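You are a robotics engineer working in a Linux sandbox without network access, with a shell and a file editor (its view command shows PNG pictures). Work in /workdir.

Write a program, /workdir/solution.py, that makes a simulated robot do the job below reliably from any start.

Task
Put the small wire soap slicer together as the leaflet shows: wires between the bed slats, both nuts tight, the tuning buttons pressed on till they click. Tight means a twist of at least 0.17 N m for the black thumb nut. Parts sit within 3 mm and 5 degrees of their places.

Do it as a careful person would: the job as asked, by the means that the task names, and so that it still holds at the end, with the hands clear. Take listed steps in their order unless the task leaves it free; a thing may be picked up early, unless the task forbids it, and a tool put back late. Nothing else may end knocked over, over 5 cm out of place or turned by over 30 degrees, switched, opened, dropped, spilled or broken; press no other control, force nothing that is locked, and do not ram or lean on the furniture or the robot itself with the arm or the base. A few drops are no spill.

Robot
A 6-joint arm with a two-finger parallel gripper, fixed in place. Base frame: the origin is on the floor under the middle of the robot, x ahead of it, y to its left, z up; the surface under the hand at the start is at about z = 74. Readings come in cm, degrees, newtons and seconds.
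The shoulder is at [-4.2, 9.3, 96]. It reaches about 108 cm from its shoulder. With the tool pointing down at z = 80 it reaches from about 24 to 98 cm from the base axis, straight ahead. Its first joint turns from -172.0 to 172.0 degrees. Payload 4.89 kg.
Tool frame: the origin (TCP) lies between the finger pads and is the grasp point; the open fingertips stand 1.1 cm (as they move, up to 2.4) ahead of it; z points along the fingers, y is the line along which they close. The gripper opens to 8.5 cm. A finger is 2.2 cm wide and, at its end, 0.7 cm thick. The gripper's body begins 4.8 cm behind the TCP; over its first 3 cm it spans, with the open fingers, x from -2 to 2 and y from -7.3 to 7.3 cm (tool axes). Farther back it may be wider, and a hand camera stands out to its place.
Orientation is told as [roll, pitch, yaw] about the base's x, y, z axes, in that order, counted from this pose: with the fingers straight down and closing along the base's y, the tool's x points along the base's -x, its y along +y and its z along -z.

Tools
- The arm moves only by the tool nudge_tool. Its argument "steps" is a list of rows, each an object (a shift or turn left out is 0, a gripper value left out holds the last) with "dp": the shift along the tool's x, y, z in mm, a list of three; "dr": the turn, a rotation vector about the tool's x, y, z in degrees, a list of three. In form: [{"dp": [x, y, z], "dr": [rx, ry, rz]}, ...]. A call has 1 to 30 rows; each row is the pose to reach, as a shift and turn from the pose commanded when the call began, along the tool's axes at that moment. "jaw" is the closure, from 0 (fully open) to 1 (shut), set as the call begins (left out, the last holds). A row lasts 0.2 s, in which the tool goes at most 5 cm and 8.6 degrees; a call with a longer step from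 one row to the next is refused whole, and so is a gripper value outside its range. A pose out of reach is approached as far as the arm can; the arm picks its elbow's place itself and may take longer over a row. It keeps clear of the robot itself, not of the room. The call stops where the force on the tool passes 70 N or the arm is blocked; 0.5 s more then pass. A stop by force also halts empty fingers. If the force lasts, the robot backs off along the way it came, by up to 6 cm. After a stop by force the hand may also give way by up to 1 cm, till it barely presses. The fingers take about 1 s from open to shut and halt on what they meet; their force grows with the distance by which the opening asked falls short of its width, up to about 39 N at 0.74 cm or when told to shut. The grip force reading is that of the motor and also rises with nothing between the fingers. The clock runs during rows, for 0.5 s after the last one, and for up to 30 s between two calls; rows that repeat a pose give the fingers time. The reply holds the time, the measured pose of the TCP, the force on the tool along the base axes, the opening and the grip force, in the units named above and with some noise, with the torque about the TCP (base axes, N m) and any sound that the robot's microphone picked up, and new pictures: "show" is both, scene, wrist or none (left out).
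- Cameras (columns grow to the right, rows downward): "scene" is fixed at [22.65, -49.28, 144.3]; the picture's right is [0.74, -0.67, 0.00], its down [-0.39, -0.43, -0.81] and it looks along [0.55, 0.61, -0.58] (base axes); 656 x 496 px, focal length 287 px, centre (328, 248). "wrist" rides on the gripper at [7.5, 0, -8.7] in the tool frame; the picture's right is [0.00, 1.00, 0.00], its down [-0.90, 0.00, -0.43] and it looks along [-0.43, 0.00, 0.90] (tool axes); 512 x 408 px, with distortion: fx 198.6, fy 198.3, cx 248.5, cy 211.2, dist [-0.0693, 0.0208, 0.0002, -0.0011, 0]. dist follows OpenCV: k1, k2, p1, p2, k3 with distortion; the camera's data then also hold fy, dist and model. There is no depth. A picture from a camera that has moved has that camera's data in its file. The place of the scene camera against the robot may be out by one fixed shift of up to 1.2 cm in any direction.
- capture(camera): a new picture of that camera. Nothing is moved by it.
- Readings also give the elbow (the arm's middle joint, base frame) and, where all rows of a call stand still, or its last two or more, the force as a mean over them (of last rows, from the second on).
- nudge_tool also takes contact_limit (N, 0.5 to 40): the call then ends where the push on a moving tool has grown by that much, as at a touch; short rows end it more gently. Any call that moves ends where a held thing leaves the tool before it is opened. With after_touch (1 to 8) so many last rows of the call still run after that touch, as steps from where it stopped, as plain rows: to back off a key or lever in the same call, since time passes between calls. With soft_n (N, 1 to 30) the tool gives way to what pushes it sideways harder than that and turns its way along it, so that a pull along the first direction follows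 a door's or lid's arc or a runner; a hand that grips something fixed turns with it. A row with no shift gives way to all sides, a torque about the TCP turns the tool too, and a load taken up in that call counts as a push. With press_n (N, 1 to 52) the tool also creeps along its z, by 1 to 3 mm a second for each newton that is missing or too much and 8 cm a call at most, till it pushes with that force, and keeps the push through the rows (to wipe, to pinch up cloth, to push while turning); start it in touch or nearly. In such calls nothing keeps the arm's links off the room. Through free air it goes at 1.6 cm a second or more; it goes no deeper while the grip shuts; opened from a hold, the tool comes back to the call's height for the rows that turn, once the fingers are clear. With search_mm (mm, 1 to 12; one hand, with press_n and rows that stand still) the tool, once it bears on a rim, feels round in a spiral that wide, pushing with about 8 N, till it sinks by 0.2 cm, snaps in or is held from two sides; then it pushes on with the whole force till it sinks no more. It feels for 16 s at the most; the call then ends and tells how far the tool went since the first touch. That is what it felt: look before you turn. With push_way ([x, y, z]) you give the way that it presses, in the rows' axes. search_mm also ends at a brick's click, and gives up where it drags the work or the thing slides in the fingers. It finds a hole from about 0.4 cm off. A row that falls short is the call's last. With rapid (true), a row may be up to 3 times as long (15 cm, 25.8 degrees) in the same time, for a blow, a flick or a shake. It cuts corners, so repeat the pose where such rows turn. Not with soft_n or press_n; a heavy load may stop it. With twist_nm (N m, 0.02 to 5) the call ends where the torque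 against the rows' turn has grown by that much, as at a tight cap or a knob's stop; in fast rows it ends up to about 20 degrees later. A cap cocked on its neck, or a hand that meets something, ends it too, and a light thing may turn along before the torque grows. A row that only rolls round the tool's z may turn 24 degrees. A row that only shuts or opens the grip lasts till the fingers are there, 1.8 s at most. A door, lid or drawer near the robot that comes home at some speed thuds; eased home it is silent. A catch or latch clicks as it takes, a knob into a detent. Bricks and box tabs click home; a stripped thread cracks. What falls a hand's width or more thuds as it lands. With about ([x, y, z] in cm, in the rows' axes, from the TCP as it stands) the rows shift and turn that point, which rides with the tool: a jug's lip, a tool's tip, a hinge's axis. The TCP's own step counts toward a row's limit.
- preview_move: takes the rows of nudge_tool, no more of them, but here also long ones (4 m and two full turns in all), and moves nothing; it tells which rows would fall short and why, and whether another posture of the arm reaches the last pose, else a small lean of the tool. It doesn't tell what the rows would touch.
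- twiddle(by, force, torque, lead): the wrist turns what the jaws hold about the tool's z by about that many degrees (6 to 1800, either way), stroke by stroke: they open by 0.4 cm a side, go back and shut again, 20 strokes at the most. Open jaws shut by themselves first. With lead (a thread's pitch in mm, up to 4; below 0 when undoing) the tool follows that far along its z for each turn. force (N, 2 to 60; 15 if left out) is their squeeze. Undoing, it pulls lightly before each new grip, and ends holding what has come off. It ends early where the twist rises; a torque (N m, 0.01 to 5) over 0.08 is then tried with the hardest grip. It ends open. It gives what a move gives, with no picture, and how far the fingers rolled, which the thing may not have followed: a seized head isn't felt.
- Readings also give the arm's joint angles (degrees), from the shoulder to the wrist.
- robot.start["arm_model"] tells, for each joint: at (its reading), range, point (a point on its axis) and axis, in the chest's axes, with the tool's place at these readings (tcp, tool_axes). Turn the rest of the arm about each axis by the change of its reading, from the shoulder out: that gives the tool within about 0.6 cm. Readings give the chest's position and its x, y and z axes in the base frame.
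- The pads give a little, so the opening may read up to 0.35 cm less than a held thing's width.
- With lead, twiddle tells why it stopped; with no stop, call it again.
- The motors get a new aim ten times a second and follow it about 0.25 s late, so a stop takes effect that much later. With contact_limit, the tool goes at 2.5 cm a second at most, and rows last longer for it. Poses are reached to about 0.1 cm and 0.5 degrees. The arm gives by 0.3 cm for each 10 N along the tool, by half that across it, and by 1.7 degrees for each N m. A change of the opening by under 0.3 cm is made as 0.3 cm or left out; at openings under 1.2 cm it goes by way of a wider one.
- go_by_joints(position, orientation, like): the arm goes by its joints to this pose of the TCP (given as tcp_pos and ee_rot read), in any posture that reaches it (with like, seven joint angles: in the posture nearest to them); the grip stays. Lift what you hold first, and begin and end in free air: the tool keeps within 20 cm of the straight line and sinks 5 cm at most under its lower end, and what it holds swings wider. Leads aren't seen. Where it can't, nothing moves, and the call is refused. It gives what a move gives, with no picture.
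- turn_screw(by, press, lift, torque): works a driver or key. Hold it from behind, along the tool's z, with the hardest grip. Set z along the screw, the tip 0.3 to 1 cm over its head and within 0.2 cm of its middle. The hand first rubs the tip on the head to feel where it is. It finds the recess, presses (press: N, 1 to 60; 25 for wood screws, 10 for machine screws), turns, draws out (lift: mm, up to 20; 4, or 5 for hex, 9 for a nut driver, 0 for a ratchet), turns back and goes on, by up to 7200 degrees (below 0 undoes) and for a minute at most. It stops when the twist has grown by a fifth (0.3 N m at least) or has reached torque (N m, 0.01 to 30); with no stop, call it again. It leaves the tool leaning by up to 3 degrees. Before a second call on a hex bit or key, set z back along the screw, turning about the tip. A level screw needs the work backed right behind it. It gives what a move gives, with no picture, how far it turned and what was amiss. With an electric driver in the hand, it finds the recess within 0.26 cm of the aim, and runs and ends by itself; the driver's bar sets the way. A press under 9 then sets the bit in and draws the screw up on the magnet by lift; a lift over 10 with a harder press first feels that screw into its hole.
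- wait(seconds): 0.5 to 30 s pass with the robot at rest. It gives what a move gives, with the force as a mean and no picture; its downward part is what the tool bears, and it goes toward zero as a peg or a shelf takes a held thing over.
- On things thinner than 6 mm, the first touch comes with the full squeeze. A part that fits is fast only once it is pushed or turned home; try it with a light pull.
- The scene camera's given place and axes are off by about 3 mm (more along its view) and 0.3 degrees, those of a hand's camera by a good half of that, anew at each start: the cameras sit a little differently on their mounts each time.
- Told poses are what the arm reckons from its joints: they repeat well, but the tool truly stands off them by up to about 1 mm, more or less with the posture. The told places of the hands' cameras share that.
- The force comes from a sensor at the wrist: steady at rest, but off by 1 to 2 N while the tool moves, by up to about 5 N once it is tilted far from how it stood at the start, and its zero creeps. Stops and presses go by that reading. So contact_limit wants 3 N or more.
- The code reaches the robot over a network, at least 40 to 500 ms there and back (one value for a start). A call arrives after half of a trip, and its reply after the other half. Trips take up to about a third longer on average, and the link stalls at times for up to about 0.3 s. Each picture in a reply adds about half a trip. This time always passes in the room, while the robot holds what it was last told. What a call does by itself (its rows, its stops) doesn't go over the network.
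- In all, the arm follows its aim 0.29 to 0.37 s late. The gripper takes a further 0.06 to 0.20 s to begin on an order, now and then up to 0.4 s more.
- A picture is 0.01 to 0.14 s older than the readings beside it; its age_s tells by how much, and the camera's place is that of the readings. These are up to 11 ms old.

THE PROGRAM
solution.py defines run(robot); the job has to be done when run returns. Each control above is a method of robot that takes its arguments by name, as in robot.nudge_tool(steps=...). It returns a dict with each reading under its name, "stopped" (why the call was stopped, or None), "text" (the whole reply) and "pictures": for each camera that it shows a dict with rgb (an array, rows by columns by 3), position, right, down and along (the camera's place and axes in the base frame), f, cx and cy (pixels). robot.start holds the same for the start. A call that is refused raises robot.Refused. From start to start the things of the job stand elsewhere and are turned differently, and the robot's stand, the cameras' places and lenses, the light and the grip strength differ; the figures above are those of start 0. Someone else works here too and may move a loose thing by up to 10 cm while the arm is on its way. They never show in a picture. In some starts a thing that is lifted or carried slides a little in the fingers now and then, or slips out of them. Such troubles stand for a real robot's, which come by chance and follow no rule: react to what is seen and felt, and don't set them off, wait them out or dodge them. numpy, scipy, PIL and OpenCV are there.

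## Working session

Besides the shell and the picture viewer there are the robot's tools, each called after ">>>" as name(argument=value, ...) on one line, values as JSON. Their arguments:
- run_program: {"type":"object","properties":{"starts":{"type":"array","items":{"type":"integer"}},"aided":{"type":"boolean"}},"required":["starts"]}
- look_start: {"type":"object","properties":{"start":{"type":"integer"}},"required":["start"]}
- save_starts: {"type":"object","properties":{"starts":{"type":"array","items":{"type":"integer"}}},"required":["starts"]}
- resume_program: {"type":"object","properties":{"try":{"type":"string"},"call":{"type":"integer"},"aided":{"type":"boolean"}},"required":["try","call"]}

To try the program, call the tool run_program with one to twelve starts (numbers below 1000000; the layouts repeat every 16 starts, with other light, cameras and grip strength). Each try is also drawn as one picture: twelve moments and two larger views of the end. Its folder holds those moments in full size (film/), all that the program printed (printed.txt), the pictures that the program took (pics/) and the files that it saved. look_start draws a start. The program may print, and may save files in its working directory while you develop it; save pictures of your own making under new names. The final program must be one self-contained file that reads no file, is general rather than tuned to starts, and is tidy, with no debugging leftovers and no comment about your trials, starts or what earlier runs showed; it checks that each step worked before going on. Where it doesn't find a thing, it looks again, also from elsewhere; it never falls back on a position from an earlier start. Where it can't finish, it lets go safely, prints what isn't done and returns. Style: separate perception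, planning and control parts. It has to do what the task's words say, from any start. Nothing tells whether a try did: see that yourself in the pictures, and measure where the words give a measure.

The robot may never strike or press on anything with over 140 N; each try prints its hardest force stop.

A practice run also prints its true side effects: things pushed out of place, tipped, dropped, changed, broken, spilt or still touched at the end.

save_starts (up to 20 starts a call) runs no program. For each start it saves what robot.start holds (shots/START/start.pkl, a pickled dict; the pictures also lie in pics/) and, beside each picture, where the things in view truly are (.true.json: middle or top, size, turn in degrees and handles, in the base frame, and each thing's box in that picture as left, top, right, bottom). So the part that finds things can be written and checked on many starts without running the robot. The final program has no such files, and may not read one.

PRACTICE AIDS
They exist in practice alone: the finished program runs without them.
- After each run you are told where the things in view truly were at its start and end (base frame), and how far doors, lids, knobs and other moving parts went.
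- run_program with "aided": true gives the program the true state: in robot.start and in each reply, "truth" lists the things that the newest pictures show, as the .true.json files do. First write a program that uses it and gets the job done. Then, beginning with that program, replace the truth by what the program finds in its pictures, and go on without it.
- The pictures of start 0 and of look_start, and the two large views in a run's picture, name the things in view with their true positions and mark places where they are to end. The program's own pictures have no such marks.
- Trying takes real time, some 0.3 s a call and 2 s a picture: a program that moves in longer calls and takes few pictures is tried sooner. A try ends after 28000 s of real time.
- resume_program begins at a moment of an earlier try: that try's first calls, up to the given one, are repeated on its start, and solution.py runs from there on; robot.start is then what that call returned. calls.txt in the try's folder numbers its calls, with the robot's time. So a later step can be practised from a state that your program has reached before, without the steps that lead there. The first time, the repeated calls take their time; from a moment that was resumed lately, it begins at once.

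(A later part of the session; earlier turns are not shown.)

>>> run_program(starts=[48,49,50,52,53,54,55,56,57,58,60,61])

```text
start 48: the program ran to its end; ended at 1050 s after 392 calls; force stops 0; side effects: none; picture: runs/023_start48/film.png
truly, at the start (base frame, cm): slicer frame middle [52.0, 44.7, 76.8], turned 162.0 degrees; four wire arm middle [32.3, 69.2, 81.0], turned -38.0 degrees; bed slat middle [71.7, 34.1, 76.7], turned -45.0 degrees; bed slat middle [75.0, 30.8, 76.7], turned -45.0 degrees; bed slat middle [78.3, 27.4, 76.7], turned -45.0 degrees; bed slat middle [81.6, 24.1, 76.7], turned -45.0 degrees; bed slat middle [85.0, 20.8, 76.7], turned -45.0 degrees; bearing strap middle [82.8, 5.7, 74.4], turned -122.0 degrees; bearing strap middle [59.7, 13.3, 74.4], turned -135.0 degrees; tuning button middle [16.9, 63.1, 75.5], turned -38.0 degrees; tuning button middle [21.3, 59.7, 75.5], turned -38.0 degrees; tuning button middle [25.6, 56.3, 75.5], turned -38.0 degrees; tuning button middle [29.9, 52.9, 75.5], turned -38.0 degrees; black thumb nut middle [61.9, 23.1, 75.5], turned -45.0 degrees; black thumb nut middle [74.0, 11.1, 75.5], turned -45.0 degrees; slicer parts board middle [73.6, 22.7, 74.4], turned -45.0 degrees
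truly, at the end (base frame, cm): slicer frame middle [52.1, 44.7, 76.8], turned 162.0 degrees; four wire arm middle [52.6, 46.4, 82.8], turned 162.0 degrees; bed slat middle [58.0, 44.3, 78.1], turned 161.0 degrees; bed slat middle [55.2, 45.1, 78.1], turned 161.0 degrees; bed slat middle [52.5, 46.0, 78.1], turned 162.0 degrees; bed slat middle [49.8, 46.9, 78.1], turned 162.0 degrees; bed slat middle [47.0, 47.8, 78.1], turned 162.0 degrees; bearing strap middle [39.9, 41.1, 78.4], turned -17.0 degrees; bearing strap middle [59.7, 34.5, 78.4], turned -18.0 degrees; tuning button middle [51.0, 55.4, 79.7], turned -100.0 degrees; tuning button middle [53.8, 54.5, 79.7], turned -87.0 degrees; tuning button middle [56.5, 53.6, 79.7], turned -87.0 degrees; tuning button middle [59.2, 52.7, 79.7], turned -86.0 degrees; black thumb nut middle [58.9, 32.1, 79.6], turned 74.0 degrees; black thumb nut middle [39.1, 38.6, 79.6], turned 31.0 degrees; soap slicer leaflet middle [75.6, 61.4, 87.3], turned -45.0 degrees

start 49: the program ran to its end; ended at 977 s after 432 calls; force stops 0; side effects: none; picture: runs/023_start49/film.png
truly, at the start (base frame, cm): slicer frame middle [66.2, 53.9, 76.8], turned -49.0 degrees; four wire arm middle [45.3, 76.5, 81.0], turned -56.0 degrees; bed slat middle [81.2, 44.3, 76.7], turned -44.0 degrees; bed slat middle [84.6, 41.0, 76.7], turned -44.0 degrees; bed slat middle [88.0, 37.8, 76.7], turned -44.0 degrees; bed slat middle [91.4, 34.5, 76.7], turned -44.0 degrees; bed slat middle [94.8, 31.3, 76.7], turned -44.0 degrees; bearing strap middle [59.3, 36.6, 74.4], turned 41.0 degrees; bearing strap middle [96.7, 20.2, 74.4], turned -118.0 degrees; tuning button middle [28.8, 75.3, 75.5], turned -56.0 degrees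; tuning button middle [31.9, 70.7, 75.5], turned -56.0 degrees; tuning button middle [35.0, 66.2, 75.5], turned -56.0 degrees; tuning button middle [38.1, 61.6, 75.5], turned -56.0 degrees; black thumb nut middle [71.7, 33.1, 75.5], turned -44.0 degrees; black thumb nut middle [84.3, 20.2, 75.5], turned -93.0 degrees
truly, at the end (base frame, cm): slicer frame middle [65.3, 53.1, 76.8], turned -49.0 degrees; four wire arm middle [64.0, 52.1, 82.8], turned -49.0 degrees; bed slat middle [60.5, 56.6, 78.1], turned -48.0 degrees; bed slat middle [62.4, 54.4, 78.1], turned -49.0 degrees; bed slat middle [64.3, 52.3, 78.1], turned -49.0 degrees; bed slat middle [66.1, 50.1, 78.1], turned -48.0 degrees; bed slat middle [68.0, 48.0, 78.1], turned -48.0 degrees; bearing strap middle [63.8, 65.8, 78.4], turned 132.0 degrees; bearing strap middle [77.6, 50.2, 78.4], turned 131.0 degrees; tuning button middle [60.7, 43.5, 79.7], turned -133.0 degrees; tuning button middle [58.8, 45.7, 79.7], turned -134.0 degrees; tuning button middle [56.9, 47.8, 79.7], turned -133.0 degrees; tuning button middle [55.1, 50.0, 79.7], turned -16.0 degrees; black thumb nut middle [65.8, 67.5, 79.6], turned 54.0 degrees; black thumb nut middle [79.6, 51.9, 79.6], turned -37.0 degrees; soap slicer leaflet middle [85.0, 76.2, 87.3], turned -44.0 degrees

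start 50: the program ran to its end; ended at 1007 s after 433 calls; force stops 0; side effects: none; picture: runs/023_start50/film.png
truly, at the start (base frame, cm): slicer frame middle [64.1, 51.3, 76.8], turned -50.0 degrees; four wire arm middle [43.0, 71.6, 81.0], turned -35.0 degrees; bed slat middle [78.7, 41.1, 76.7], turned -45.0 degrees; bed slat middle [82.1, 37.8, 76.7], turned -45.0 degrees; bed slat middle [85.4, 34.5, 76.7], turned -45.0 degrees; bed slat middle [88.7, 31.1, 76.7], turned -45.0 degrees; bed slat middle [92.0, 27.8, 76.7], turned -45.0 degrees; bearing strap middle [66.8, 25.5, 75.2], turned 70.0 degrees; bearing strap middle [56.0, 34.1, 74.4], turned -97.0 degrees; tuning button middle [28.0, 64.5, 75.5], turned -35.0 degrees; tuning button middle [32.5, 61.4, 75.5], turned -35.0 degrees; tuning button middle [37.1, 58.3, 75.5], turned -35.0 degrees; tuning button middle [41.6, 55.1, 75.5], turned -35.0 degrees; black thumb nut middle [69.0, 30.1, 75.5], turned -45.0 degrees; black thumb nut middle [80.0, 18.0, 75.5], turned -83.0 degrees; slicer parts board middle [80.7, 29.8, 74.4], turned -45.0 degrees
truly, at the end (base frame, cm): slicer frame middle [63.8, 51.3, 76.8], turned -49.0 degrees; four wire arm middle [62.5, 50.1, 82.8], turned -49.0 degrees; bed slat middle [59.1, 54.7, 78.1], turned -49.0 degrees; bed slat middle [60.9, 52.6, 78.1], turned -49.0 degrees; bed slat middle [62.8, 50.4, 78.1], turned -49.0 degrees; bed slat middle [64.7, 48.3, 78.1], turned -49.0 degrees; bed slat middle [66.5, 46.1, 78.1], turned -49.0 degrees; bearing strap middle [76.1, 48.3, 78.4], turned 131.0 degrees; bearing strap middle [62.6, 63.9, 78.4], turned -49.0 degrees; tuning button middle [59.2, 41.6, 79.7], turned -114.0 degrees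; tuning button middle [57.4, 43.8, 79.7], turned -114.0 degrees; tuning button middle [55.5, 45.9, 79.7], turned -98.0 degrees; tuning button middle [53.6, 48.1, 79.7], turned 8.0 degrees; black thumb nut middle [64.5, 65.7, 79.6], turned 60.0 degrees; black thumb nut middle [78.1, 50.0, 79.6], turned -35.0 degrees; soap slicer leaflet middle [81.8, 72.2, 87.3], turned -44.0 degrees
a nut does not go into its seat

start 52: the program ran to its end; ended at 917 s after 405 calls; force stops 0; side effects: none; picture: runs/023_start52/film.png
truly, at the start (base frame, cm): slicer frame middle [41.6, 64.4, 76.8], turned -145.0 degrees; four wire arm middle [18.8, 92.0, 81.0], turned -63.0 degrees; bed slat middle [61.1, 51.7, 76.7], turned -45.0 degrees; bed slat middle [64.4, 48.4, 76.7], turned -45.0 degrees; bed slat middle [67.7, 45.1, 76.7], turned -45.0 degrees; bed slat middle [71.0, 41.8, 76.7], turned -45.0 degrees; bed slat middle [74.4, 38.4, 76.7], turned -45.0 degrees; bearing strap middle [54.8, 26.8, 75.0], turned -8.0 degrees; bearing strap middle [66.7, 18.4, 74.4], turned -142.0 degrees; tuning button middle [5.9, 82.6, 75.5], turned -46.0 degrees; tuning button middle [9.7, 78.6, 75.5], turned -46.0 degrees; tuning button middle [14.5, 73.8, 75.5], turned 123.0 degrees; tuning button middle [17.3, 70.7, 75.5], turned -46.0 degrees; black thumb nut middle [53.1, 40.2, 75.5], turned 44.0 degrees; black thumb nut middle [63.8, 30.5, 75.5], turned -117.0 degrees; slicer parts board middle [63.0, 40.4, 74.4], turned -45.0 degrees
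truly, at the end (base frame, cm): slicer frame middle [41.6, 64.4, 76.8], turned -145.0 degrees; four wire arm middle [40.6, 65.8, 82.8], turned -145.0 degrees; bed slat middle [45.4, 68.8, 78.1], turned -145.0 degrees; bed slat middle [43.1, 67.2, 78.1], turned -145.0 degrees; bed slat middle [40.7, 65.5, 78.1], turned -145.0 degrees; bed slat middle [38.5, 63.9, 78.1], turned -145.0 degrees; bed slat middle [36.1, 62.2, 78.1], turned -145.0 degrees; bearing strap middle [54.3, 64.4, 78.4], turned 35.0 degrees; bearing strap middle [37.3, 52.5, 78.4], turned 35.0 degrees; tuning button middle [32.4, 70.0, 79.7], turned -56.0 degrees; tuning button middle [34.8, 71.6, 79.7], turned -56.0 degrees; tuning button middle [37.1, 73.3, 79.7], turned 98.0 degrees; tuning button middle [39.4, 74.9, 79.7], turned -71.0 degrees; black thumb nut middle [55.8, 62.3, 79.6], turned 20.0 degrees; black thumb nut middle [38.8, 50.3, 79.6], turned 1.0 degrees; soap slicer leaflet middle [63.0, 81.4, 87.3], turned -40.0 degrees

start 53: the program ran to its end; ended at 989 s after 407 calls; force stops 0; side effects: none; picture: runs/023_start53/film.png
truly, at the start (base frame, cm): slicer frame middle [55.3, 52.5, 76.8], turned -38.0 degrees; four wire arm middle [33.0, 74.7, 81.0], turned -34.0 degrees; bed slat middle [69.6, 39.8, 76.7], turned 126.0 degrees; bed slat middle [74.7, 36.4, 76.7], turned -45.0 degrees; bed slat middle [78.0, 33.1, 76.7], turned -45.0 degrees; bed slat middle [81.3, 29.7, 76.7], turned -45.0 degrees; bed slat middle [84.6, 26.4, 76.7], turned -45.0 degrees; bearing strap middle [95.0, 25.5, 74.4], turned 99.0 degrees; bearing strap middle [50.9, 30.3, 74.4], turned 122.0 degrees; tuning button middle [18.1, 67.5, 75.5], turned -34.0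 degrees; tuning button middle [22.7, 64.4, 75.5], turned -34.0 degrees; tuning button middle [27.2, 61.3, 75.5], turned -34.0 degrees; tuning button middle [32.9, 56.4, 75.5], turned -126.0 degrees; black thumb nut middle [61.6, 28.8, 75.5], turned -45.0 degrees; black thumb nut middle [75.6, 16.1, 75.5], turned 0.0 degrees; slicer parts board middle [73.3, 28.4, 74.4], turned -45.0 degrees
truly, at the end (base frame, cm): slicer frame middle [55.3, 52.5, 76.8], turned -38.0 degrees; four wire arm middle [54.2, 51.3, 82.8], turned -38.0 degrees; bed slat middle [49.9, 55.0, 78.1], turned -38.0 degrees; bed slat middle [52.2, 53.3, 78.1], turned -38.0 degrees; bed slat middle [54.5, 51.5, 78.1], turned -38.0 degrees; bed slat middle [56.7, 49.7, 78.1], turned -38.0 degrees; bed slat middle [59.0, 48.0, 78.1], turned -38.0 degrees; bearing strap middle [68.0, 51.9, 78.4], turned -38.0 degrees; bearing strap middle [51.6, 64.7, 78.4], turned 141.0 degrees; tuning button middle [52.6, 42.3, 79.7], turned -114.0 degrees; tuning button middle [50.3, 44.0, 79.7], turned -103.0 degrees; tuning button middle [48.1, 45.8, 79.7], turned -102.0 degrees; tuning button middle [45.8, 47.5, 79.7], turned -73.0 degrees; black thumb nut middle [53.2, 66.8, 79.6], turned 35.0 degrees; black thumb nut middle [69.6, 54.0, 79.6], turned 119.0 degrees; soap slicer leaflet middle [77.0, 69.5, 87.3], turned -46.0 degrees
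a nut slipped from the fingers
a nut slipped from the fingers

start 54: the program ran to its end; ended at 899 s after 377 calls; force stops 0; side effects: none; picture: runs/023_start54/film.png
truly, at the start (base frame, cm): slicer frame middle [52.6, 50.0, 76.8], turned -35.0 degrees; four wire arm middle [35.3, 74.2, 81.0], turned -39.0 degrees; bed slat middle [72.1, 39.7, 76.7], turned -45.0 degrees; bed slat middle [75.4, 36.3, 76.7], turned -45.0 degrees; bed slat middle [78.7, 33.0, 76.7], turned -45.0 degrees; bed slat middle [82.0, 29.6, 76.7], turned -45.0 degrees; bed slat middle [83.8, 25.4, 76.7], turned -47.0 degrees; bearing strap middle [96.6, 27.2, 74.4], turned -78.0 degrees; bearing strap middle [64.8, 33.9, 75.2], turned 43.0 degrees; tuning button middle [19.8, 68.4, 75.5], turned -39.0 degrees; tuning button middle [23.8, 67.1, 75.5], turned 107.0 degrees; tuning button middle [28.3, 61.4, 75.5], turned -39.0 degrees; tuning button middle [32.6, 57.9, 75.5], turned -39.0 degrees; black thumb nut middle [59.8, 28.7, 75.5], turned -30.0 degrees; black thumb nut middle [74.2, 16.6, 75.5], turned -45.0 degrees; slicer arm board middle [32.9, 71.3, 74.4], turned -39.0 degrees
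truly, at the end (base frame, cm): slicer frame middle [52.6, 49.9, 76.8], turned -35.0 degrees; four wire arm middle [51.7, 48.5, 82.8], turned -35.0 degrees; bed slat middle [47.1, 52.1, 78.1], turned -35.0 degrees; bed slat middle [49.5, 50.5, 78.1], turned -35.0 degrees; bed slat middle [51.9, 48.8, 78.1], turned -35.0 degrees; bed slat middle [54.2, 47.2, 78.1], turned -35.0 degrees; bed slat middle [56.5, 45.5, 78.1], turned -35.0 degrees; bearing strap middle [65.4, 49.9, 78.4], turned 145.0 degrees; bearing strap middle [48.3, 61.9, 78.4], turned 145.0 degrees; tuning button middle [50.5, 39.4, 79.7], turned -105.0 degrees; tuning button middle [48.2, 41.1, 79.7], turned 42.0 degrees; tuning button middle [45.8, 42.7, 79.7], turned -108.0 degrees; tuning button middle [43.5, 44.4, 79.7], turned -120.0 degrees; black thumb nut middle [49.8, 64.0, 79.6], turned 68.0 degrees; black thumb nut middle [66.8, 52.0, 79.6], turned 16.0 degrees; soap slicer leaflet middle [79.1, 67.8, 87.3], turned -45.0 degrees

start 55: the program ran to its end; ended at 881 s after 395 calls; force stops 0; side effects: none; picture: runs/023_start55/film.png
truly, at the start (base frame, cm): slicer frame middle [44.1, 55.0, 76.8], turned -147.0 degrees; four wire arm middle [30.4, 80.3, 81.0], turned -46.0 degrees; bed slat middle [64.6, 48.2, 76.7], turned -45.0 degrees; bed slat middle [67.9, 44.9, 76.7], turned -45.0 degrees; bed slat middle [71.2, 41.5, 76.7], turned -45.0 degrees; bed slat middle [74.6, 38.2, 76.7], turned -45.0 degrees; bed slat middle [77.9, 34.9, 76.7], turned -45.0 degrees; bearing strap middle [79.2, 25.3, 74.4], turned -108.0 degrees; bearing strap middle [50.8, 33.1, 75.2], turned 19.0 degrees; tuning button middle [18.2, 72.3, 75.5], turned -46.0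 degrees; tuning button middle [22.0, 68.4, 75.5], turned -46.0 degrees; tuning button middle [25.8, 64.4, 75.5], turned -46.0 degrees; black thumb nut middle [54.9, 37.2, 75.5], turned -45.0 degrees; black thumb nut middle [66.9, 25.2, 75.5], turned -45.0 degrees; slicer parts board middle [66.5, 36.8, 74.4], turned -45.0 degrees
truly, at the end (base frame, cm): slicer frame middle [44.0, 55.0, 76.8], turned -147.0 degrees; four wire arm middle [43.1, 56.5, 82.8], turned -147.0 degrees; bed slat middle [48.1, 59.3, 78.1], turned -147.0 degrees; bed slat middle [45.7, 57.7, 78.1], turned -147.0 degrees; bed slat middle [43.3, 56.2, 78.1], turned -147.0 degrees; bed slat middle [40.9, 54.6, 78.1], turned -147.0 degrees; bed slat middle [38.5, 53.1, 78.1], turned -147.0 degrees; bearing strap middle [39.3, 43.3, 78.4], turned 33.0 degrees; bearing strap middle [56.8, 54.6, 78.4], turned 33.0 degrees; tuning button middle [35.1, 60.9, 79.7], turned -73.0 degrees; tuning button middle [37.5, 62.5, 79.7], turned -73.0 degrees; tuning button middle [39.9, 64.1, 79.7], turned -57.0 degrees; tuning button middle [42.3, 65.6, 79.7], turned -58.0 degrees; black thumb nut middle [58.1, 52.4, 79.6], turned -70.0 degrees; black thumb nut middle [40.7, 41.1, 79.6], turned 55.0 degrees; soap slicer leaflet middle [67.9, 79.6, 87.3], turned -36.0 degrees

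start 56: the program crashed; ended at 299 s after 122 calls; force stops 0; side effects: none; picture: runs/023_start56/film.png
truly, at the start (base frame, cm): slicer frame middle [52.2, 59.6, 76.8], turned -53.0 degrees; four wire arm middle [37.3, 86.4, 81.0], turned -45.0 degrees; bed slat middle [75.2, 51.7, 76.7], turned -45.0 degrees; bed slat middle [78.5, 48.4, 76.7], turned -45.0 degrees; bed slat middle [81.8, 45.1, 76.7], turned -45.0 degrees; bed slat middle [85.2, 41.8, 76.7], turned -45.0 degrees; bed slat middle [88.5, 38.4, 76.7], turned -45.0 degrees; bearing strap middle [92.5, 23.6, 74.4], turned 22.0 degrees; bearing strap middle [87.7, 30.7, 74.4], turned -32.0 degrees; tuning button middle [23.8, 82.3, 75.5], turned -93.0 degrees; tuning button middle [25.2, 78.3, 75.5], turned -45.0 degrees; tuning button middle [29.1, 74.4, 75.5], turned -45.0 degrees; tuning button middle [33.0, 70.5, 75.5], turned -45.0 degrees; black thumb nut middle [65.5, 40.7, 75.5], turned -45.0 degrees; black thumb nut middle [77.5, 28.7, 75.5], turned -45.0 degrees; slicer parts board middle [77.1, 40.4, 74.4], turned -45.0 degrees
truly, at the end (base frame, cm): slicer frame middle [52.2, 59.6, 76.8], turned -53.0 degrees; four wire arm middle [50.9, 58.6, 82.8], turned -53.0 degrees; bed slat middle [47.7, 63.4, 78.1], turned -53.0 degrees; bed slat middle [49.4, 61.1, 78.1], turned -53.0 degrees; bed slat middle [51.1, 58.8, 78.1], turned -53.0 degrees; bed slat middle [52.8, 56.6, 78.1], turned -54.0 degrees; bed slat middle [54.5, 54.3, 78.1], turned -54.0 degrees; bearing strap middle [92.5, 23.6, 74.4], turned 22.0 degrees; bearing strap middle [51.8, 72.4, 78.4], turned 127.0 degrees; tuning button middle [23.8, 82.3, 75.5], turned -93.0 degrees; tuning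 button middle [25.2, 78.3, 75.5], turned -45.0 degrees; tuning button middle [29.1, 74.4, 75.5], turned -45.0 degrees; tuning button middle [33.0, 70.5, 75.5], turned -45.0 degrees; black thumb nut middle [65.5, 40.7, 75.5], turned -45.0 degrees; black thumb nut middle [77.5, 28.7, 75.5], turned -45.0 degrees; slicer parts board middle [77.1, 40.4, 74.4], turned -45.0 degrees
a slat is not where it was
Traceback (most recent call last):
  File "solution.py", line 1686, in run
    def run(robot): _run(_Proxy(robot))
                    ~~~~^^^^^^^^^^^^^^^
  File "solution.py", line 1624, in run
    Assembly(robot).assemble()
    ~~~~~~~~~~~~~~~~~~~~~~~~^^
  File "solution.py", line 1619, in assemble
    self.install(kind, seat)
    ~~~~~~~~~~~~^^^^^^^^^^^^
  File "solution.py", line 1672, in g
    try: r=f(self,*a,**k)
           ~^^^^^^^^^^^^^
  File "solution.py", line 1609, in install
    self.mount(min(scene.loose(kind), key=lambda thing: np.linalg.norm(thing.position - target)), seat)
    ~~~~~~~~~~^^^^^^^^^^^^^^^^^^^^^^^^^^^^^^^^^^^^^^^^^^^^^^^^^^^^^^^^^^^^^^^^^^^^^^^^^^^^^^^^^^^^^^^^^
  File "solution.py", line 1672, in g
    try: r=f(self,*a,**k)
           ~^^^^^^^^^^^^^
  File "solution.py", line 1578, in mount
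    seat = self.pick(thing, seat)
  File "solution.py", line 1672, in g
    try: r=f(self,*a,**k)
           ~^^^^^^^^^^^^^
  File "solution.py", line 1406, in pick
    self.travel(hover, handling.opening)
    ~~~~~~~~~~~^^^^^^^^^^^^^^^^^^^^^^^^^
  File "solution.py", line 1300, in travel
    raise Unreachable(f"stopped on the way: {stopped}")
<run_path>.Unreachable: stopped on the way: stopped in row 20: the arm was blocked (forearm on something outside); the commanded pose is now the measured one

start 57: the program crashed; ended at 805 s after 289 calls; force stops 0; side effects: none; picture: runs/023_start57/film.png
truly, at the start (base frame, cm): slicer frame middle [39.8, 51.1, 76.8], turned -162.0 degrees; four wire arm middle [18.6, 79.5, 81.0], turned -39.0 degrees; bed slat middle [61.1, 44.7, 76.7], turned -45.0 degrees; bed slat middle [64.4, 41.3, 76.7], turned -45.0 degrees; bed slat middle [67.7, 38.0, 76.7], turned -45.0 degrees; bed slat middle [71.0, 34.7, 76.7], turned -45.0 degrees; bed slat middle [74.4, 31.4, 76.7], turned -45.0 degrees; bearing strap middle [80.8, 24.2, 74.4], turned 83.0 degrees; bearing strap middle [53.7, 21.6, 75.1], turned 117.0 degrees; tuning button middle [3.5, 71.3, 75.5], turned 11.0 degrees; tuning button middle [7.5, 70.2, 75.5], turned -39.0 degrees; tuning button middle [11.8, 66.7, 75.5], turned -39.0 degrees; tuning button middle [16.1, 63.2, 75.5], turned -39.0 degrees; black thumb nut middle [51.3, 33.7, 75.5], turned -45.0 degrees; black thumb nut middle [63.4, 21.6, 75.5], turned -45.0 degrees; slicer parts board middle [63.0, 33.3, 74.4], turned -45.0 degrees
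truly, at the end (base frame, cm): slicer frame middle [39.8, 51.0, 76.8], turned -162.0 degrees; four wire arm middle [39.3, 52.6, 82.8], turned -162.0 degrees; bed slat middle [44.8, 54.1, 78.1], turned -162.0 degrees; bed slat middle [42.1, 53.1, 78.1], turned -162.0 degrees; bed slat middle [39.3, 52.3, 78.1], turned -162.0 degrees; bed slat middle [36.6, 51.4, 78.1], turned -162.0 degrees; bed slat middle [33.9, 50.5, 78.1], turned -162.0 degrees; bearing strap middle [32.1, 40.8, 78.4], turned -162.0 degrees; bearing strap middle [51.9, 47.2, 78.4], turned -162.0 degrees; tuning button middle [3.5, 71.3, 75.5], turned 11.0 degrees; tuning button middle [7.5, 70.2, 75.5], turned -39.0 degrees; tuning button middle [11.8, 66.7, 75.5], turned -39.0 degrees; tuning button middle [43.8, 65.4, 74.9], turned -125.0 degrees; black thumb nut middle [32.9, 38.4, 79.6], turned 40.0 degrees; slicer arm board middle [16.3, 76.6, 74.4], turned -39.0 degrees; soap slicer leaflet middle [67.6, 73.2, 87.3], turned -47.0 degrees
a button slipped from the fingers
Traceback (most recent call last):
  File "solution.py", line 1686, in run
    def run(robot): _run(_Proxy(robot))
                    ~~~~^^^^^^^^^^^^^^^
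  File "solution.py", line 1624, in run
    Assembly(robot).assemble()
    ~~~~~~~~~~~~~~~~~~~~~~~~^^
  File "solution.py", line 1619, in assemble
    self.install(kind, seat)
    ~~~~~~~~~~~~^^^^^^^^^^^^
  File "solution.py", line 1672, in g
    try: r=f(self,*a,**k)
           ~^^^^^^^^^^^^^
  File "solution.py", line 1609, in install
    self.mount(min(scene.loose(kind), key=lambda thing: np.linalg.norm(thing.position - target)), seat)
    ~~~~~~~~~~^^^^^^^^^^^^^^^^^^^^^^^^^^^^^^^^^^^^^^^^^^^^^^^^^^^^^^^^^^^^^^^^^^^^^^^^^^^^^^^^^^^^^^^^^
  File "solution.py", line 1672, in g
    try: r=f(self,*a,**k)
           ~^^^^^^^^^^^^^
  File "solution.py", line 1578, in mount
    seat = self.pick(thing, seat)
  File "solution.py", line 1672, in g
    try: r=f(self,*a,**k)
           ~^^^^^^^^^^^^^
  File "solution.py", line 1399, in pick
    pick, spin, grip, turned_seat = self.planner.transfer(thing, seat, thing.kind != "nut")
                                    ~~~~~~~~~~~~~~~~~~~~~^^^^^^^^^^^^^^^^^^^^^^^^^^^^^^^^^^
  File "solution.py", line 1097, in transfer
    raise Unreachable(f"no free grip on a {thing.kind}")
<run_path>.Unreachable: no free grip on a button

start 58: the program ran to its end; ended at 962 s after 392 calls; force stops 0; side effects: none; picture: runs/023_start58/film.png
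truly, at the start (base frame, cm): slicer frame middle [47.8, 60.2, 76.8], turned 173.0 degrees; four wire arm middle [29.1, 85.9, 81.0], turned -46.0 degrees; bed slat middle [68.1, 51.7, 76.7], turned -45.0 degrees; bed slat middle [71.5, 48.4, 76.7], turned -45.0 degrees; bed slat middle [74.8, 45.1, 76.7], turned -45.0 degrees; bed slat middle [78.1, 41.8, 76.7], turned -45.0 degrees; bed slat middle [81.4, 38.4, 76.7], turned -45.0 degrees; bearing strap middle [55.5, 32.0, 74.9], turned 174.0 degrees; bearing strap middle [66.5, 34.7, 75.2], turned -42.0 degrees; tuning button middle [14.0, 82.9, 75.5], turned 98.0 degrees; tuning button middle [16.9, 78.0, 75.5], turned -46.0 degrees; tuning button middle [20.7, 74.0, 75.5], turned -46.0 degrees; tuning button middle [25.3, 71.7, 75.5], turned 95.0 degrees; black thumb nut middle [58.4, 40.7, 75.5], turned -45.0 degrees; black thumb nut middle [70.4, 28.7, 75.5], turned -45.0 degrees; slicer parts board middle [70.1, 40.4, 74.4], turned -45.0 degrees
truly, at the end (base frame, cm): slicer frame middle [47.8, 60.1, 76.8], turned 173.0 degrees; four wire arm middle [48.0, 61.9, 82.8], turned 173.0 degrees; bed slat middle [53.6, 60.7, 78.1], turned 173.0 degrees; bed slat middle [50.8, 61.1, 78.1], turned 173.0 degrees; bed slat middle [48.0, 61.5, 78.1], turned 173.0 degrees; bed slat middle [45.1, 61.8, 78.1], turned 173.0 degrees; bed slat middle [42.3, 62.2, 78.1], turned 173.0 degrees; bearing strap middle [36.5, 54.3, 78.4], turned 172.0 degrees; bearing strap middle [57.2, 51.5, 78.4], turned -7.0 degrees; tuning button middle [44.8, 70.4, 79.7], turned 45.0 degrees; tuning button middle [47.6, 70.1, 79.7], turned -98.0 degrees; tuning button middle [50.4, 69.7, 79.7], turned -125.0 degrees; tuning button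 middle [53.3, 69.4, 79.7], turned 44.0 degrees; black thumb nut middle [56.9, 49.0, 79.6], turned 69.0 degrees; black thumb nut middle [36.2, 51.6, 79.6], turned 43.0 degrees; soap slicer leaflet middle [68.6, 81.0, 87.3], turned -44.0 degrees

start 60: the program ran to its end; ended at 922 s after 396 calls; force stops 0; side effects: none; picture: runs/023_start60/film.png
truly, at the start (base frame, cm): slicer frame middle [62.2, 57.2, 76.8], turned -137.0 degrees; four wire arm middle [40.6, 83.3, 81.0], turned -30.0 degrees; bed slat middle [82.8, 43.4, 76.7], turned -46.0 degrees; bed slat middle [86.1, 40.0, 76.7], turned -46.0 degrees; bed slat middle [89.3, 36.6, 76.7], turned -46.0 degrees; bed slat middle [92.6, 33.2, 76.7], turned -46.0 degrees; bed slat middle [95.8, 29.8, 76.7], turned -46.0 degrees; bearing strap middle [60.5, 35.9, 74.4], turned 79.0 degrees; bearing strap middle [67.0, 29.3, 75.2], turned -23.0 degrees; tuning button middle [28.3, 72.4, 75.5], turned -45.0 degrees; tuning button middle [32.1, 67.7, 75.5], turned 162.0 degrees; tuning button middle [36.1, 64.7, 75.5], turned -45.0 degrees; tuning button middle [40.0, 60.8, 75.5], turned -45.0 degrees; black thumb nut middle [72.8, 32.6, 75.5], turned -46.0 degrees; black thumb nut middle [84.6, 20.3, 75.5], turned -46.0 degrees
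truly, at the end (base frame, cm): slicer frame middle [62.1, 57.1, 76.8], turned -140.0 degrees; four wire arm middle [61.1, 58.4, 82.8], turned -140.0 degrees; bed slat middle [65.7, 61.8, 78.1], turned -140.0 degrees; bed slat middle [63.5, 59.9, 78.1], turned -140.0 degrees; bed slat middle [61.3, 58.1, 78.1], turned -140.0 degrees; bed slat middle [59.0, 56.3, 78.1], turned -140.0 degrees; bed slat middle [56.9, 54.4, 78.1], turned -140.0 degrees; bearing strap middle [74.8, 58.2, 78.4], turned -141.0 degrees; bearing strap middle [58.9, 44.8, 78.4], turned 40.0 degrees; tuning button middle [52.6, 61.9, 79.7], turned -64.0 degrees; tuning button middle [54.8, 63.7, 79.7], turned 142.0 degrees; tuning button middle [57.0, 65.5, 79.7], turned -65.0 degrees; tuning button middle [59.2, 67.4, 79.7], turned -50.0 degrees; black thumb nut middle [76.5, 56.2, 79.6], turned -52.0 degrees; black thumb nut middle [60.5, 42.8, 79.6], turned 93.0 degrees; soap slicer leaflet middle [89.0, 72.8, 87.3], turned -34.0 degrees
the fingers did not close on the part
a nut is not where it was

start 61: the program crashed; ended at 319 s after 144 calls; force stops 0; side effects: none; picture: runs/023_start61/film.png
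truly, at the start (base frame, cm): slicer frame middle [41.3, 57.6, 76.8], turned -38.0 degrees; four wire arm middle [17.5, 81.7, 81.0], turned -41.0 degrees; bed slat middle [60.7, 42.7, 76.7], turned -49.0 degrees; bed slat middle [63.8, 39.1, 76.7], turned -49.0 degrees; bed slat middle [66.9, 35.6, 76.7], turned -49.0 degrees; bed slat middle [70.0, 32.0, 76.7], turned -49.0 degrees; bed slat middle [73.1, 28.5, 76.7], turned -49.0 degrees; bearing strap middle [37.4, 36.9, 74.4], turned -169.0 degrees; bearing strap middle [55.8, 17.5, 75.2], turned -135.0 degrees; tuning button middle [6.9, 73.5, 75.5], turned -40.0 degrees; tuning button middle [11.1, 71.1, 75.5], turned -41.0 degrees; tuning button middle [15.2, 67.5, 75.5], turned -41.0 degrees; tuning button middle [20.5, 63.2, 75.5], turned -155.0 degrees; black thumb nut middle [50.3, 32.4, 75.5], turned -49.0 degrees; black thumb nut middle [62.6, 18.4, 75.5], turned 169.0 degrees; slicer arm board middle [20.1, 77.2, 74.4], turned -41.0 degrees
truly, at the end (base frame, cm): slicer frame middle [41.3, 57.6, 76.8], turned -38.0 degrees; four wire arm middle [26.6, 73.4, 81.7], turned -37.0 degrees; bed slat middle [36.0, 60.0, 78.1], turned -38.0 degrees; bed slat middle [38.2, 58.3, 78.1], turned -38.0 degrees; bed slat middle [40.5, 56.6, 78.1], turned -38.0 degrees; bed slat middle [42.8, 54.8, 78.1], turned -38.0 degrees; bed slat middle [45.0, 53.0, 78.1], turned -38.0 degrees; bearing strap middle [37.4, 36.9, 74.4], turned -169.0 degrees; bearing strap middle [55.8, 17.5, 75.2], turned -135.0 degrees; tuning button middle [6.9, 73.5, 75.5], turned -40.0 degrees; tuning button middle [11.1, 71.1, 75.5], turned -41.0 degrees; tuning button middle [15.2, 67.5, 75.5], turned -41.0 degrees; tuning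 button middle [20.5, 63.2, 75.5], turned -155.0 degrees; black thumb nut middle [50.3, 32.4, 75.5], turned -49.0 degrees; black thumb nut middle [62.6, 18.4, 75.5], turned 169.0 degrees; slicer parts board middle [61.9, 31.2, 74.4], turned -49.0 degrees
a slat is not where it was
a arm has turned in the fingers
a arm slipped from the fingers
Traceback (most recent call last):
  File "solution.py", line 1686, in run
    def run(robot): _run(_Proxy(robot))
                    ~~~~^^^^^^^^^^^^^^^
  File "solution.py", line 1624, in run
    Assembly(robot).assemble()
    ~~~~~~~~~~~~~~~~~~~~~~~~^^
  File "solution.py", line 1619, in assemble
    self.install(kind, seat)
    ~~~~~~~~~~~~^^^^^^^^^^^^
  File "solution.py", line 1672, in g
    try: r=f(self,*a,**k)
           ~^^^^^^^^^^^^^
  File "solution.py", line 1604, in install
    raise Unreachable(f"a {kind} was not found")
<run_path>.Unreachable: a arm was not found
```

```bash
cd /workdir; python dev/sum.py 023 | cut -c1-420
```

```text
023_start48 mount [ 0.04 -0.02 -0.06 -0.18 -0.06  0.21] missing [] 
 slat | 0.05(7,2) | 0.04(5,-2) | -0.01(1,-1) | 0.02(-6,0) | 0.06(0,1) 
 arm | -0.03(-5,-2) 
 strap | -0.05(-5,6) | -0.07(5,-5) 
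 nut | 0.53(11,-4) T0.29 | 0.58(7,-5) T0.31 
 button | 0.64(-10,3) 0.08(-5,2) click | 0.13(-7,2) click | 0.13(-4,1) click | 0.63(0,1) 0.1(0,4) click
023_start49 mount [-0.11 -0.04  0.01 -0.12 -0.   -0.04] missing [] 
 slat | DRAW_FRAME_NEARER 0.04(0,3) | 0.05(6,-3) | 0.02(4,6) | -0.01(-4,1) | 0.01(-5,1) 
 arm | 0.6(-4,3) 0.04(0,-6) 
 strap | 0.04(-4,-6) | 0.04(1,-1) 
 nut | 0.6(5,3) T0.28 | 0.64(7,-1) T0.28 
 button | 0.81(7,-6) 0.65(-2,-2) 0.13(4,1) click | low:button48=0.46 0.76(10,1) 0.64(1,-5) 0.63(-2,-6) FEEL click | 0.81(5,1) 0.8(-5,6) 0.78(3,2) FEEL click | 0.79(3,3) 0.79(1,3) 0.61(-4,-5) FEEL click
023_start50 mount [-0.15 -0.03  0.09 -0.31 -0.05  0.13] missing [] 
 slat | 0.01(-3,1) | 0.06(0,-2) | 0.04(-5,-3) | 0.07(-2,5) | 0.01(-1,4) 
 arm | -0.04(-3,2) 
 strap | 0.08(-4,2) | 0.04(-6,5) 
 nut | 0.67(-8,-3) 0.91(5,3) 0.79(0,4) FEEL 0.79(-4,4) FEEL 0.93(-8,-4) FEEL ! mount Mishap('a nut does not go into its seat') PUT_BACK 0.61(5,4) T0.29 | 0.57(-1,0) T0.28 
 button | 0.72(-8,-3) 0.67(-6,-3) 0.66(-3,0) FEEL click | 0.12(-3,-10) click | 0.61(-2,-2) 0.09(-2,-2) click | 0.76(-3,2) 0.11(-9,-5) click
023_start52 mount [-0.04  0.02 -0.01 -0.46  0.21  0.08] missing [] 
 slat | 0.02(1,0) | -0.02(0,-1) | 0.01(0,-4) | 0.02(1,1) | -0.0(1,1) 
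 arm | -0.01(-3,-1) 
 strap | -0.06(-5,-1) | -0.03(-6,2) 
 nut | 0.56(2,0) T0.27 | 0.57(-2,8) T0.27 
 button | 0.16(2,-1) click | 0.73(4,-2) 0.11(-2,0) click | 0.74(5,0) 0.15(-1,-3) click | 0.17(-5,2) click
023_start53 mount [-0.15 -0.09 -0.06 -0.09  0.17 -0.03] missing [] 
 slat | 0.06(-5,2) | -0.02(3,2) | 0.0(0,3) | 0.01(5,-1) | 0.03(1,1) 
 arm | -0.03(3,-4) 
 strap | 0.05(-4,-1) | 1.43(-1,4) -0.06(2,-4) 
 nut | ! lower_onto Mishap('a nut slipped from the fingers') SEARCH 0.84(-8,-1) 0.61(-6,4) T0.3 | heard: thud', 'stopped in row  ! lower_onto Mishap('a nut slipped from the fingers') SEARCH 0.61(3,2) T0.37 
 button | 0.11(-2,1) click | 0.13(0,-4) click | 0.13(3,-1) click | -0.09(4,2) click
023_start54 mount [ 0.12 -0.04  0.07 -0.13  0.08  0.02] missing [] 
 slat | 0.03(-1,-4) | -0.0(7,3) | -0.0(5,7) | -0.03(3,3) | -0.01(-5,0) 
 arm | -0.05(-5,6) 
 strap | 0.01(0,-3) | -0.02(5,-2) 
 nut | 0.22(5,8) T0.31 | 0.54(-5,-2) T0.3 
 button | 0.13(-3,4) click | -0.02(4,1) click | 0.04(0,3) click | 0.66(-3,7) 0.63(2,4) 0.06(0,2) click
023_start55 mount [ 0.06  0.12  0.1  -0.33  0.29 -0.03] missing [] 
 slat | 0.09(1,1) | 0.01(-4,5) | -0.01(-4,1) | -0.02(-3,-5) | -0.01(0,-4) 
 arm | 0.02(-8,-4) 
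 strap | -0.09(-9,-3) | -0.04(-4,-5) 
 nut | 0.59(-6,2) T0.29 | 0.56(-2,6) T0.31 
 button | 0.18(3,8) click | 0.82(-2,-4) 0.08(8,4) click | 0.16(2,9) click | 0.09(2,-1) click
023_start56 mount [-0.01 -0.03 -0.01 -0.25  0.09 -0.24] missing [] 
 slat | 0.05(6,7) | -0.01(3,2) | low:slat15=0.09 ! pick Mishap('a slat is not where it was') SEARCH -0.03(-4,2) | 0.02(-1,5) | 0.05(4,4) 
 arm | 0.02(2,-1) 
 strap | 0.01(-2,-7) | ! pick Unreachable('stopped on the way: stopped in row 20: the arm was blocked (forearm on
023_start57 mount [ 0.05 -0.18 -0.1   0.16  0.06 -0.05] missing [] 
 slat | 0.07(0,-2) | -0.0(0,3) | -0.02(2,-3) | -0.02(2,0) | 0.67(-2,-1) -0.0(2,-1) 
 arm | 0.05(-5,-4) 
 strap | 0.01(-6,0) | -0.06(3,2) 
 nut | 0.58(1,-1) T0.29 | 0.46(1,0) T0.27 
 button | ! lower_onto Mishap('a button slipped from the fingers') SEARCH ! pick Unreachable('no free grip on a button')
023_start58 mount [ 0.   -0.38 -0.18 -0.26 -0.15 -0.08] missing [] 
 slat | -0.04(-5,0) | -0.05(-3,0) | -0.02(-6,-2) | -0.01(-2,-1) | -0.06(-3,3) 
 arm | 0.01(5,-3) 
 strap | -0.07(-1,-2) | 1.73(0,-7) 1.64(6,9) 1.64(-3,8) FEEL 
 nut | 0.56(-3,9) T0.29 | 0.47(-1,-1) T0.35 
 button | 0.11(2,-9) click | 0.61(3,0) 0.05(4,1) click | 0.15(-3,-4) click | 0.11(-2,-5) click
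023_start60 mount [-0.2  -0.18 -0.12 -0.05  0.21  0.12] missing [] 
 slat | DRAW_FRAME_NEARER 0.06(1,4) | 0.09(-1,4) | 0.01(0,-4) | 0.02(2,-7) | 0.0(2,5) 
 arm | -0.03(-1,-5) 
 strap | -0.02(0,-4) | 0.02(-1,-1) 
 nut | ! pick Mishap('the fingers did not close on the part') low:nut37=0.05 ! pick Mishap('a nut is not where it was') SEARCH 0.56(3,6) T0.29 | 0.57(0,3) T0.27 
 button | 0.13(3,5) click | low:button50=0.54 0.17(1,7) click | 0.19(2,-1) click | low:button56=0.59 0.17(-4,1) click
023_start61 mount [ 0.06 -0.18 -0.17  0.    0.04 -0.12] missing [] 
 slat | 0.02(3,-5) | 0.03(-3,4) | 0.03(3,5) | 0.65(0,3) 0.02(0,5) | low:slat22=0.11 ! pick Mishap('a slat is not where it was') SEARCH 0.03(3,-5) 
 arm | low:arm29=0.45 ! lower_onto Mishap('a arm has turned in the fingers') PUT_BACK ! lower_onto Mishap('a arm slipped from the fingers') SEARCH ! install Unreachable('a arm was not found')
```

```bash
cd /workdir && tail -12 runs/023_start56/log.txt | cut -c1-260; echo; tail -42 runs/023_start61/log.txt | cut -c1-200 | head -30; echo; awk '/install button/{c=1} c' runs/023_start57/log.txt | cut -c1-170 | grep -v "jaw': 0.0\|show"; echo;  awk '/install nut/{c=1} /install button/{c=0} c' runs/023_start53/log.txt | grep -B8 -A1 "^! lower\|^> pick" | cut -c1-200 | grep -v "jaw': 0.0\|show"
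```

```text
    #119 291s nudge1 {'show': 'wrist'} z9.85 F[-0.3 -0.2 -0.3] Tz0.00 w2.59 g0 
  fit ['frame'] [32] [-0.01 -0.02 -0.02  0.01  0.01 -0.13] s0.83 n648 [52.11 59.73 73.73|-53.5 0.0]
  fit ['strap'] [32] [-0.09 -0.05 -0.07  0.21 -0.28  0.24] s0.80 n88 [51.69 72.47 77.67|-53.2 0.3]
> install strap [10.40 7.30 4.00|0.0 0.0]
> mount strap[92.40 23.65 73.74|21.6 0.0] [10.40 7.30 4.00|0.0 0.0]
> pick strap[92.40 23.65 73.74|21.6 0.0] [10.40 7.30 4.00|0.0 0.0]
    #120 296s nudge22 {'jaw': 0.69} z13.82 F[ 0.   0.7 -0.5] Tz0.02 w2.59 g0 ['the forearm leant on something, up to 29 N', 'stops so far: 1', 'stopped in row 20: the arm was blocked (forearm on something outside); the commanded pose is now the measured one']
    #121 297s go_by  z13.85 F[-0.2  0.4 -0.3] Tz0.02 w2.59 g0 ['the forearm leant on something, up to 19 N', 'stops so far: 1']
    #122 299s nudge3  z16.83 F[ 0.  -0.5 -1.2] Tz0.00 w2.59 g0 ['the forearm leant on something, up to 5 N', 'stops so far: 1']
! pick Unreachable('stopped on the way: stopped in row 20: the arm was blocked (forearm on something outside); the commanded pose is now the measured one')
! mount Unreachable('stopped on the way: stopped in row 20: the arm was blocked (forearm on something outside); the commanded pose is now the measured one')
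! install Unreachable('stopped on the way: stopped in row 20: the arm was blocked (forearm on something outside); the commanded pose is now the measured one')

    #109 240s nudge3 {'jaw': 0.53} z17.63 F[-0.5 -0.3 -0.4] Tz-0.01 w4.03 g0 
    #110 241s nudge1 {'show': 'wrist'} z17.64 F[-0.7 -0.1 -0.4] Tz0.00 w4.03 g0 
  fit ['arm'] [30] [0.   0.11 0.01 0.01 0.01 0.33] s0.88 n517 [17.65 81.81 74.74|-41.1 0.0]
    #111 243s nudge3  z15.14 F[-0.8 -0.2  0. ] Tz0.03 w4.03 g0 
    #112 245s nudge5 {'contact_limit': 6} z13.14 F[-0.8 -0.2 -0.1] Tz0.03 w4.03 g0 
    #113 247s nudge3 {'jaw': 1.0} z13.15 F[-0.6 -0.3  0.2] Tz0.03 w1.57 g33 
    #114 248s nudge3  z15.63 F[-0.6 -0.1 -5.2] Tz-0.01 w1.57 g32 
> lower_onto [0.00 -1.70 2.60|0.0 0.0]
    #115 251s nudge14  z20.39 F[-0.6  0.1 -0.1] Tz0.00 w0.00 g22 ['stopped in row 9: the held thing left the tool; the commanded pose is now the measured one']
! lower_onto Mishap('a arm slipped from the fingers')
! mount Mishap('a arm slipped from the fingers')
> search arm
    #116 252s go_by  z20.39 F[-0.8  0.  -0.4] Tz0.01 w0.00 g23 
    #117 258s nudge21 {'jaw': 0.0} z19.90 F[-0.7 -0.2  0.2] Tz0.02 w8.51 g0 
    #118 259s nudge1 {'show': 'wrist'} z19.91 F[-0.6 -0.3  0. ] Tz0.02 w8.51 g0 
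    #119 264s nudge17 {'jaw': 0.0} z19.93 F[-0.3 -0.3 -0.3] Tz0.02 w8.51 g0 
    #120 264s nudge1 {'show': 'wrist'} z19.93 F[-0.3 -0.3 -0.3] Tz0.02 w8.51 g0 
    #121 270s nudge15 {'jaw': 0.0} z19.88 F[-0.3 -1.  -0.5] Tz0.01 w8.51 g0 
    #122 270s nudge1 {'show': 'wrist'} z19.89 F[-0.4 -0.9 -0.5] Tz0.01 w8.51 g0 
    #123 275s nudge17 {'jaw': 0.0} z19.88 F[-0.3 -0.4 -0.4] Tz0.03 w8.51 g0 
    #124 276s nudge1 {'show': 'wrist'} z19.88 F[-0.3 -0.8 -0.5] Tz0.02 w8.51 g0 
    #125 282s nudge22 {'jaw': 0.0} z19.94 F[-0.6 -0.3 -0.5] Tz0.00 w8.51 g0 
    #126 283s nudge2 {'jaw': 0.0} z19.93 F[-1.2 -0.2 -0.3] Tz0.02 w8.51 g0 
    #127 284s nudge1 {'show': 'wrist'} z19.94 F[-0.9 -0.1 -0.2] Tz0.02 w8.51 g0 
    #128 288s nudge17 {'jaw': 0.0} z19.93 F[-0.8 -0.6 -0.4] Tz0.01 w8.51 g0 
    #129 289s nudge1 {'show': 'wrist'} z19.93 F[-0.7 -0.6 -0.4] Tz0.02 w8.51 g0 
    #130 293s nudge13 {'jaw': 0.0} z19.95 F[-0.4 -1.1 -0.5] Tz0.00 w8.51 g0 
    #131 294s nudge1 {'show': 'wrist'} z19.95 F[-0.4 -0.9 -0.6] Tz0.00 w8.51 g0 
    #132 298s nudge17 {'jaw': 0.0} z19.96 F[-0.4 -0.9 -0.6] Tz0.02 w8.51 g0 
    #133 299s nudge1 {'show': 'wrist'} z19.96 F[-0.4 -0.9 -0.3] Tz0.02 w8.51 g0 

> install button [-4.29 -9.80 4.85|0.0 0.0]
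> mount button[15.98 63.18 74.53|0.0 0.0] [-4.29 -9.80 4.85|0.0 0.0]
> pick button[15.98 63.18 74.53|0.0 0.0] [-4.29 -9.80 4.85|0.0 0.0]
    #278 784s nudge17 {'jaw': 0.68} z7.76 F[1.1 0.1 0.3] Tz0.02 w2.72 g0 
  fit ['button'] [41] [-0.04 -0.07 -0.    0.    0.   -0.04] s0.89 n38 [15.95 63.11 74.52|-0.0 0.0]
    #280 786s nudge3  z5.24 F[ 0.8 -0.2  0.5] Tz0.03 w2.72 g0 
    #281 788s nudge5 {'contact_limit': 6} z3.27 F[0.7 0.4 0.4] Tz0.01 w2.72 g0 
    #282 790s nudge3 {'jaw': 1.0} z3.27 F[0.6 0.4 0.4] Tz0.02 w1.80 g44 
    #283 792s nudge3  z5.76 F[ 0.4  0.3 -0.6] Tz0.00 w1.80 g44 
> lower_onto [-4.29 -9.80 4.85|-165.0 0.0]
    #284 794s nudge12  z11.41 F[ 0.6 -0.9  0.6] Tz-0.01 w0.00 g33 ['stopped in row 7: the held thing left the tool; the commanded pose is now the measured one']
! lower_onto Mishap('a button slipped from the fingers')
! mount Mishap('a button slipped from the fingers')
> search button
    #285 795s go_by  z11.40 F[ 0.4 -0.4  0.3] Tz0.02 w0.00 g33 
> mount button[43.79 65.33 73.72|0.0 0.0] [-4.29 -9.80 4.85|0.0 0.0]
> pick button[43.79 65.33 73.72|0.0 0.0] [-4.29 -9.80 4.85|0.0 0.0]
! pick Unreachable('no free grip on a button')
! mount Unreachable('no free grip on a button')
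! install Unreachable('no free grip on a button')

> install nut [-10.40 9.90 4.90|0.0 0.0]
> mount nut[61.60 28.82 74.64|0.1 0.0] [-10.40 9.90 4.90|0.0 0.0]
> pick nut[61.60 28.82 74.64|0.1 0.0] [-10.40 9.90 4.90|162.0 0.0]
    #131 302s nudge30 {'jaw': 0.61} z7.84 F[-0.8  0.   1.1] Tz0.00 w3.27 g0 
  fit ['nut'] [34] [-0.    0.02 -0.    0.    0.   -0.04] s0.95 n65 [61.60 28.85 74.65|0.0 0.0]
    #133 305s nudge3  z5.31 F[-0.9  0.4  1. ] Tz0.00 w3.27 g0 
    #134 307s nudge5 {'contact_limit': 6} z3.38 F[0.  0.6 0.9] Tz0.00 w3.27 g0 
    #135 309s nudge3 {'jaw': 1.0} z3.39 F[0.  0.6 1. ] Tz0.00 w2.48 g37 
    #136 310s nudge3  z5.90 F[-0.4  0.1  0.5] Tz-0.02 w2.11 g1 
> lower_onto [-10.40 9.90 4.90|162.0 0.0]
    #137 311s nudge27  z6.15 F[ 0.9 -0.2  0.5] Tz-0.02 w0.00 g30 ['stopped in row 1: the held thing left the tool; the commanded pose is now the measured one']
! lower_onto Mishap('a nut slipped from the fingers')
! mount Mishap('a nut slipped from the fingers')
> search nut
    #138 313s go_by  z6.16 F[ 0.2 -0.8 -0.4] Tz-0.01 w0.00 g30 
> mount nut[61.54 28.87 74.65|0.0 0.0] [-10.40 9.90 4.90|0.0 0.0]
> pick nut[61.54 28.87 74.65|0.0 0.0] [-10.40 9.90 4.90|162.0 0.0]
    #143 328s nudge15 {'jaw': 0.61} z7.87 F[-0.7 -0.3  1.5] Tz0.00 w3.33 g0 
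--
> release
    #219 553s nudge3 {'jaw': 0.61} z7.46 F[-1.5 -1.2  0.4] Tz-0.01 w3.37 g0 
    #220 555s nudge3  z11.00 F[-1.2 -1.1 -0.1] Tz-0.01 w3.37 g0 
  fit ['frame'] [40] [-0.03 -0.01 -0.    0.   -0.    0.1 ] s0.87 n569 [55.22 52.59 73.85|-38.1 0.0]
  fit ['nut'] [40] [-0.09  0.03  0.07 -0.28  0.87 -0.  ] s1.00 n65 [53.18 66.71 78.82|123.9 0.9]
> install nut [10.40 9.90 4.90|0.0 0.0]
> mount nut[75.59 16.09 74.64|0.0 0.0] [10.40 9.90 4.90|0.0 0.0]
> pick nut[75.59 16.09 74.64|0.0 0.0] [10.40 9.90 4.90|108.0 0.0]
    #222 563s nudge24 {'jaw': 0.61} z7.81 F[-1.9 -1.7  0.7] Tz0.01 w3.37 g0 
  fit ['nut'] [41] [ 0.01  0.03  0.    0.    0.   -0.03] s0.90 n65 [75.60 16.12 74.65|0.0 0.0]
    #224 565s nudge3  z5.35 F[-0.7 -1.5  0.9] Tz0.00 w3.37 g0 
    #225 567s nudge5 {'contact_limit': 6} z3.36 F[-0.9 -1.6  0.2] Tz0.01 w3.37 g0 
    #226 569s nudge3 {'jaw': 1.0} z3.35 F[-1.2 -1.6  0.4] Tz0.01 w2.48 g37 
    #227 570s nudge3  z5.86 F[-1.7 -1.4 -1. ] Tz0.00 w2.48 g37 
> lower_onto [10.40 9.90 4.90|108.0 0.0]
    #228 574s nudge17  z13.47 F[-0.8 -1.3  0.4] Tz0.01 w0.00 g30 ['heard: thud', 'stopped in row 12: the held thing left the tool; the commanded pose is now the measured one']
! lower_onto Mishap('a nut slipped from the fingers')
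! mount Mishap('a nut slipped from the fingers')
> search nut
    #229 575s go_by  z13.48 F[-1.6 -2.1  0.5] Tz-0.01 w0.00 g30 
> mount nut[71.79 39.45 74.65|0.1 0.0] [10.40 9.90 4.90|0.0 0.0]
> pick nut[71.79 39.45 74.65|0.1 0.0] [10.40 9.90 4.90|108.0 0.0]
    #234 592s nudge18 {'jaw': 0.61} z7.85 F[-1.6  0.1  0.7] Tz0.00 w3.33 g0 
```

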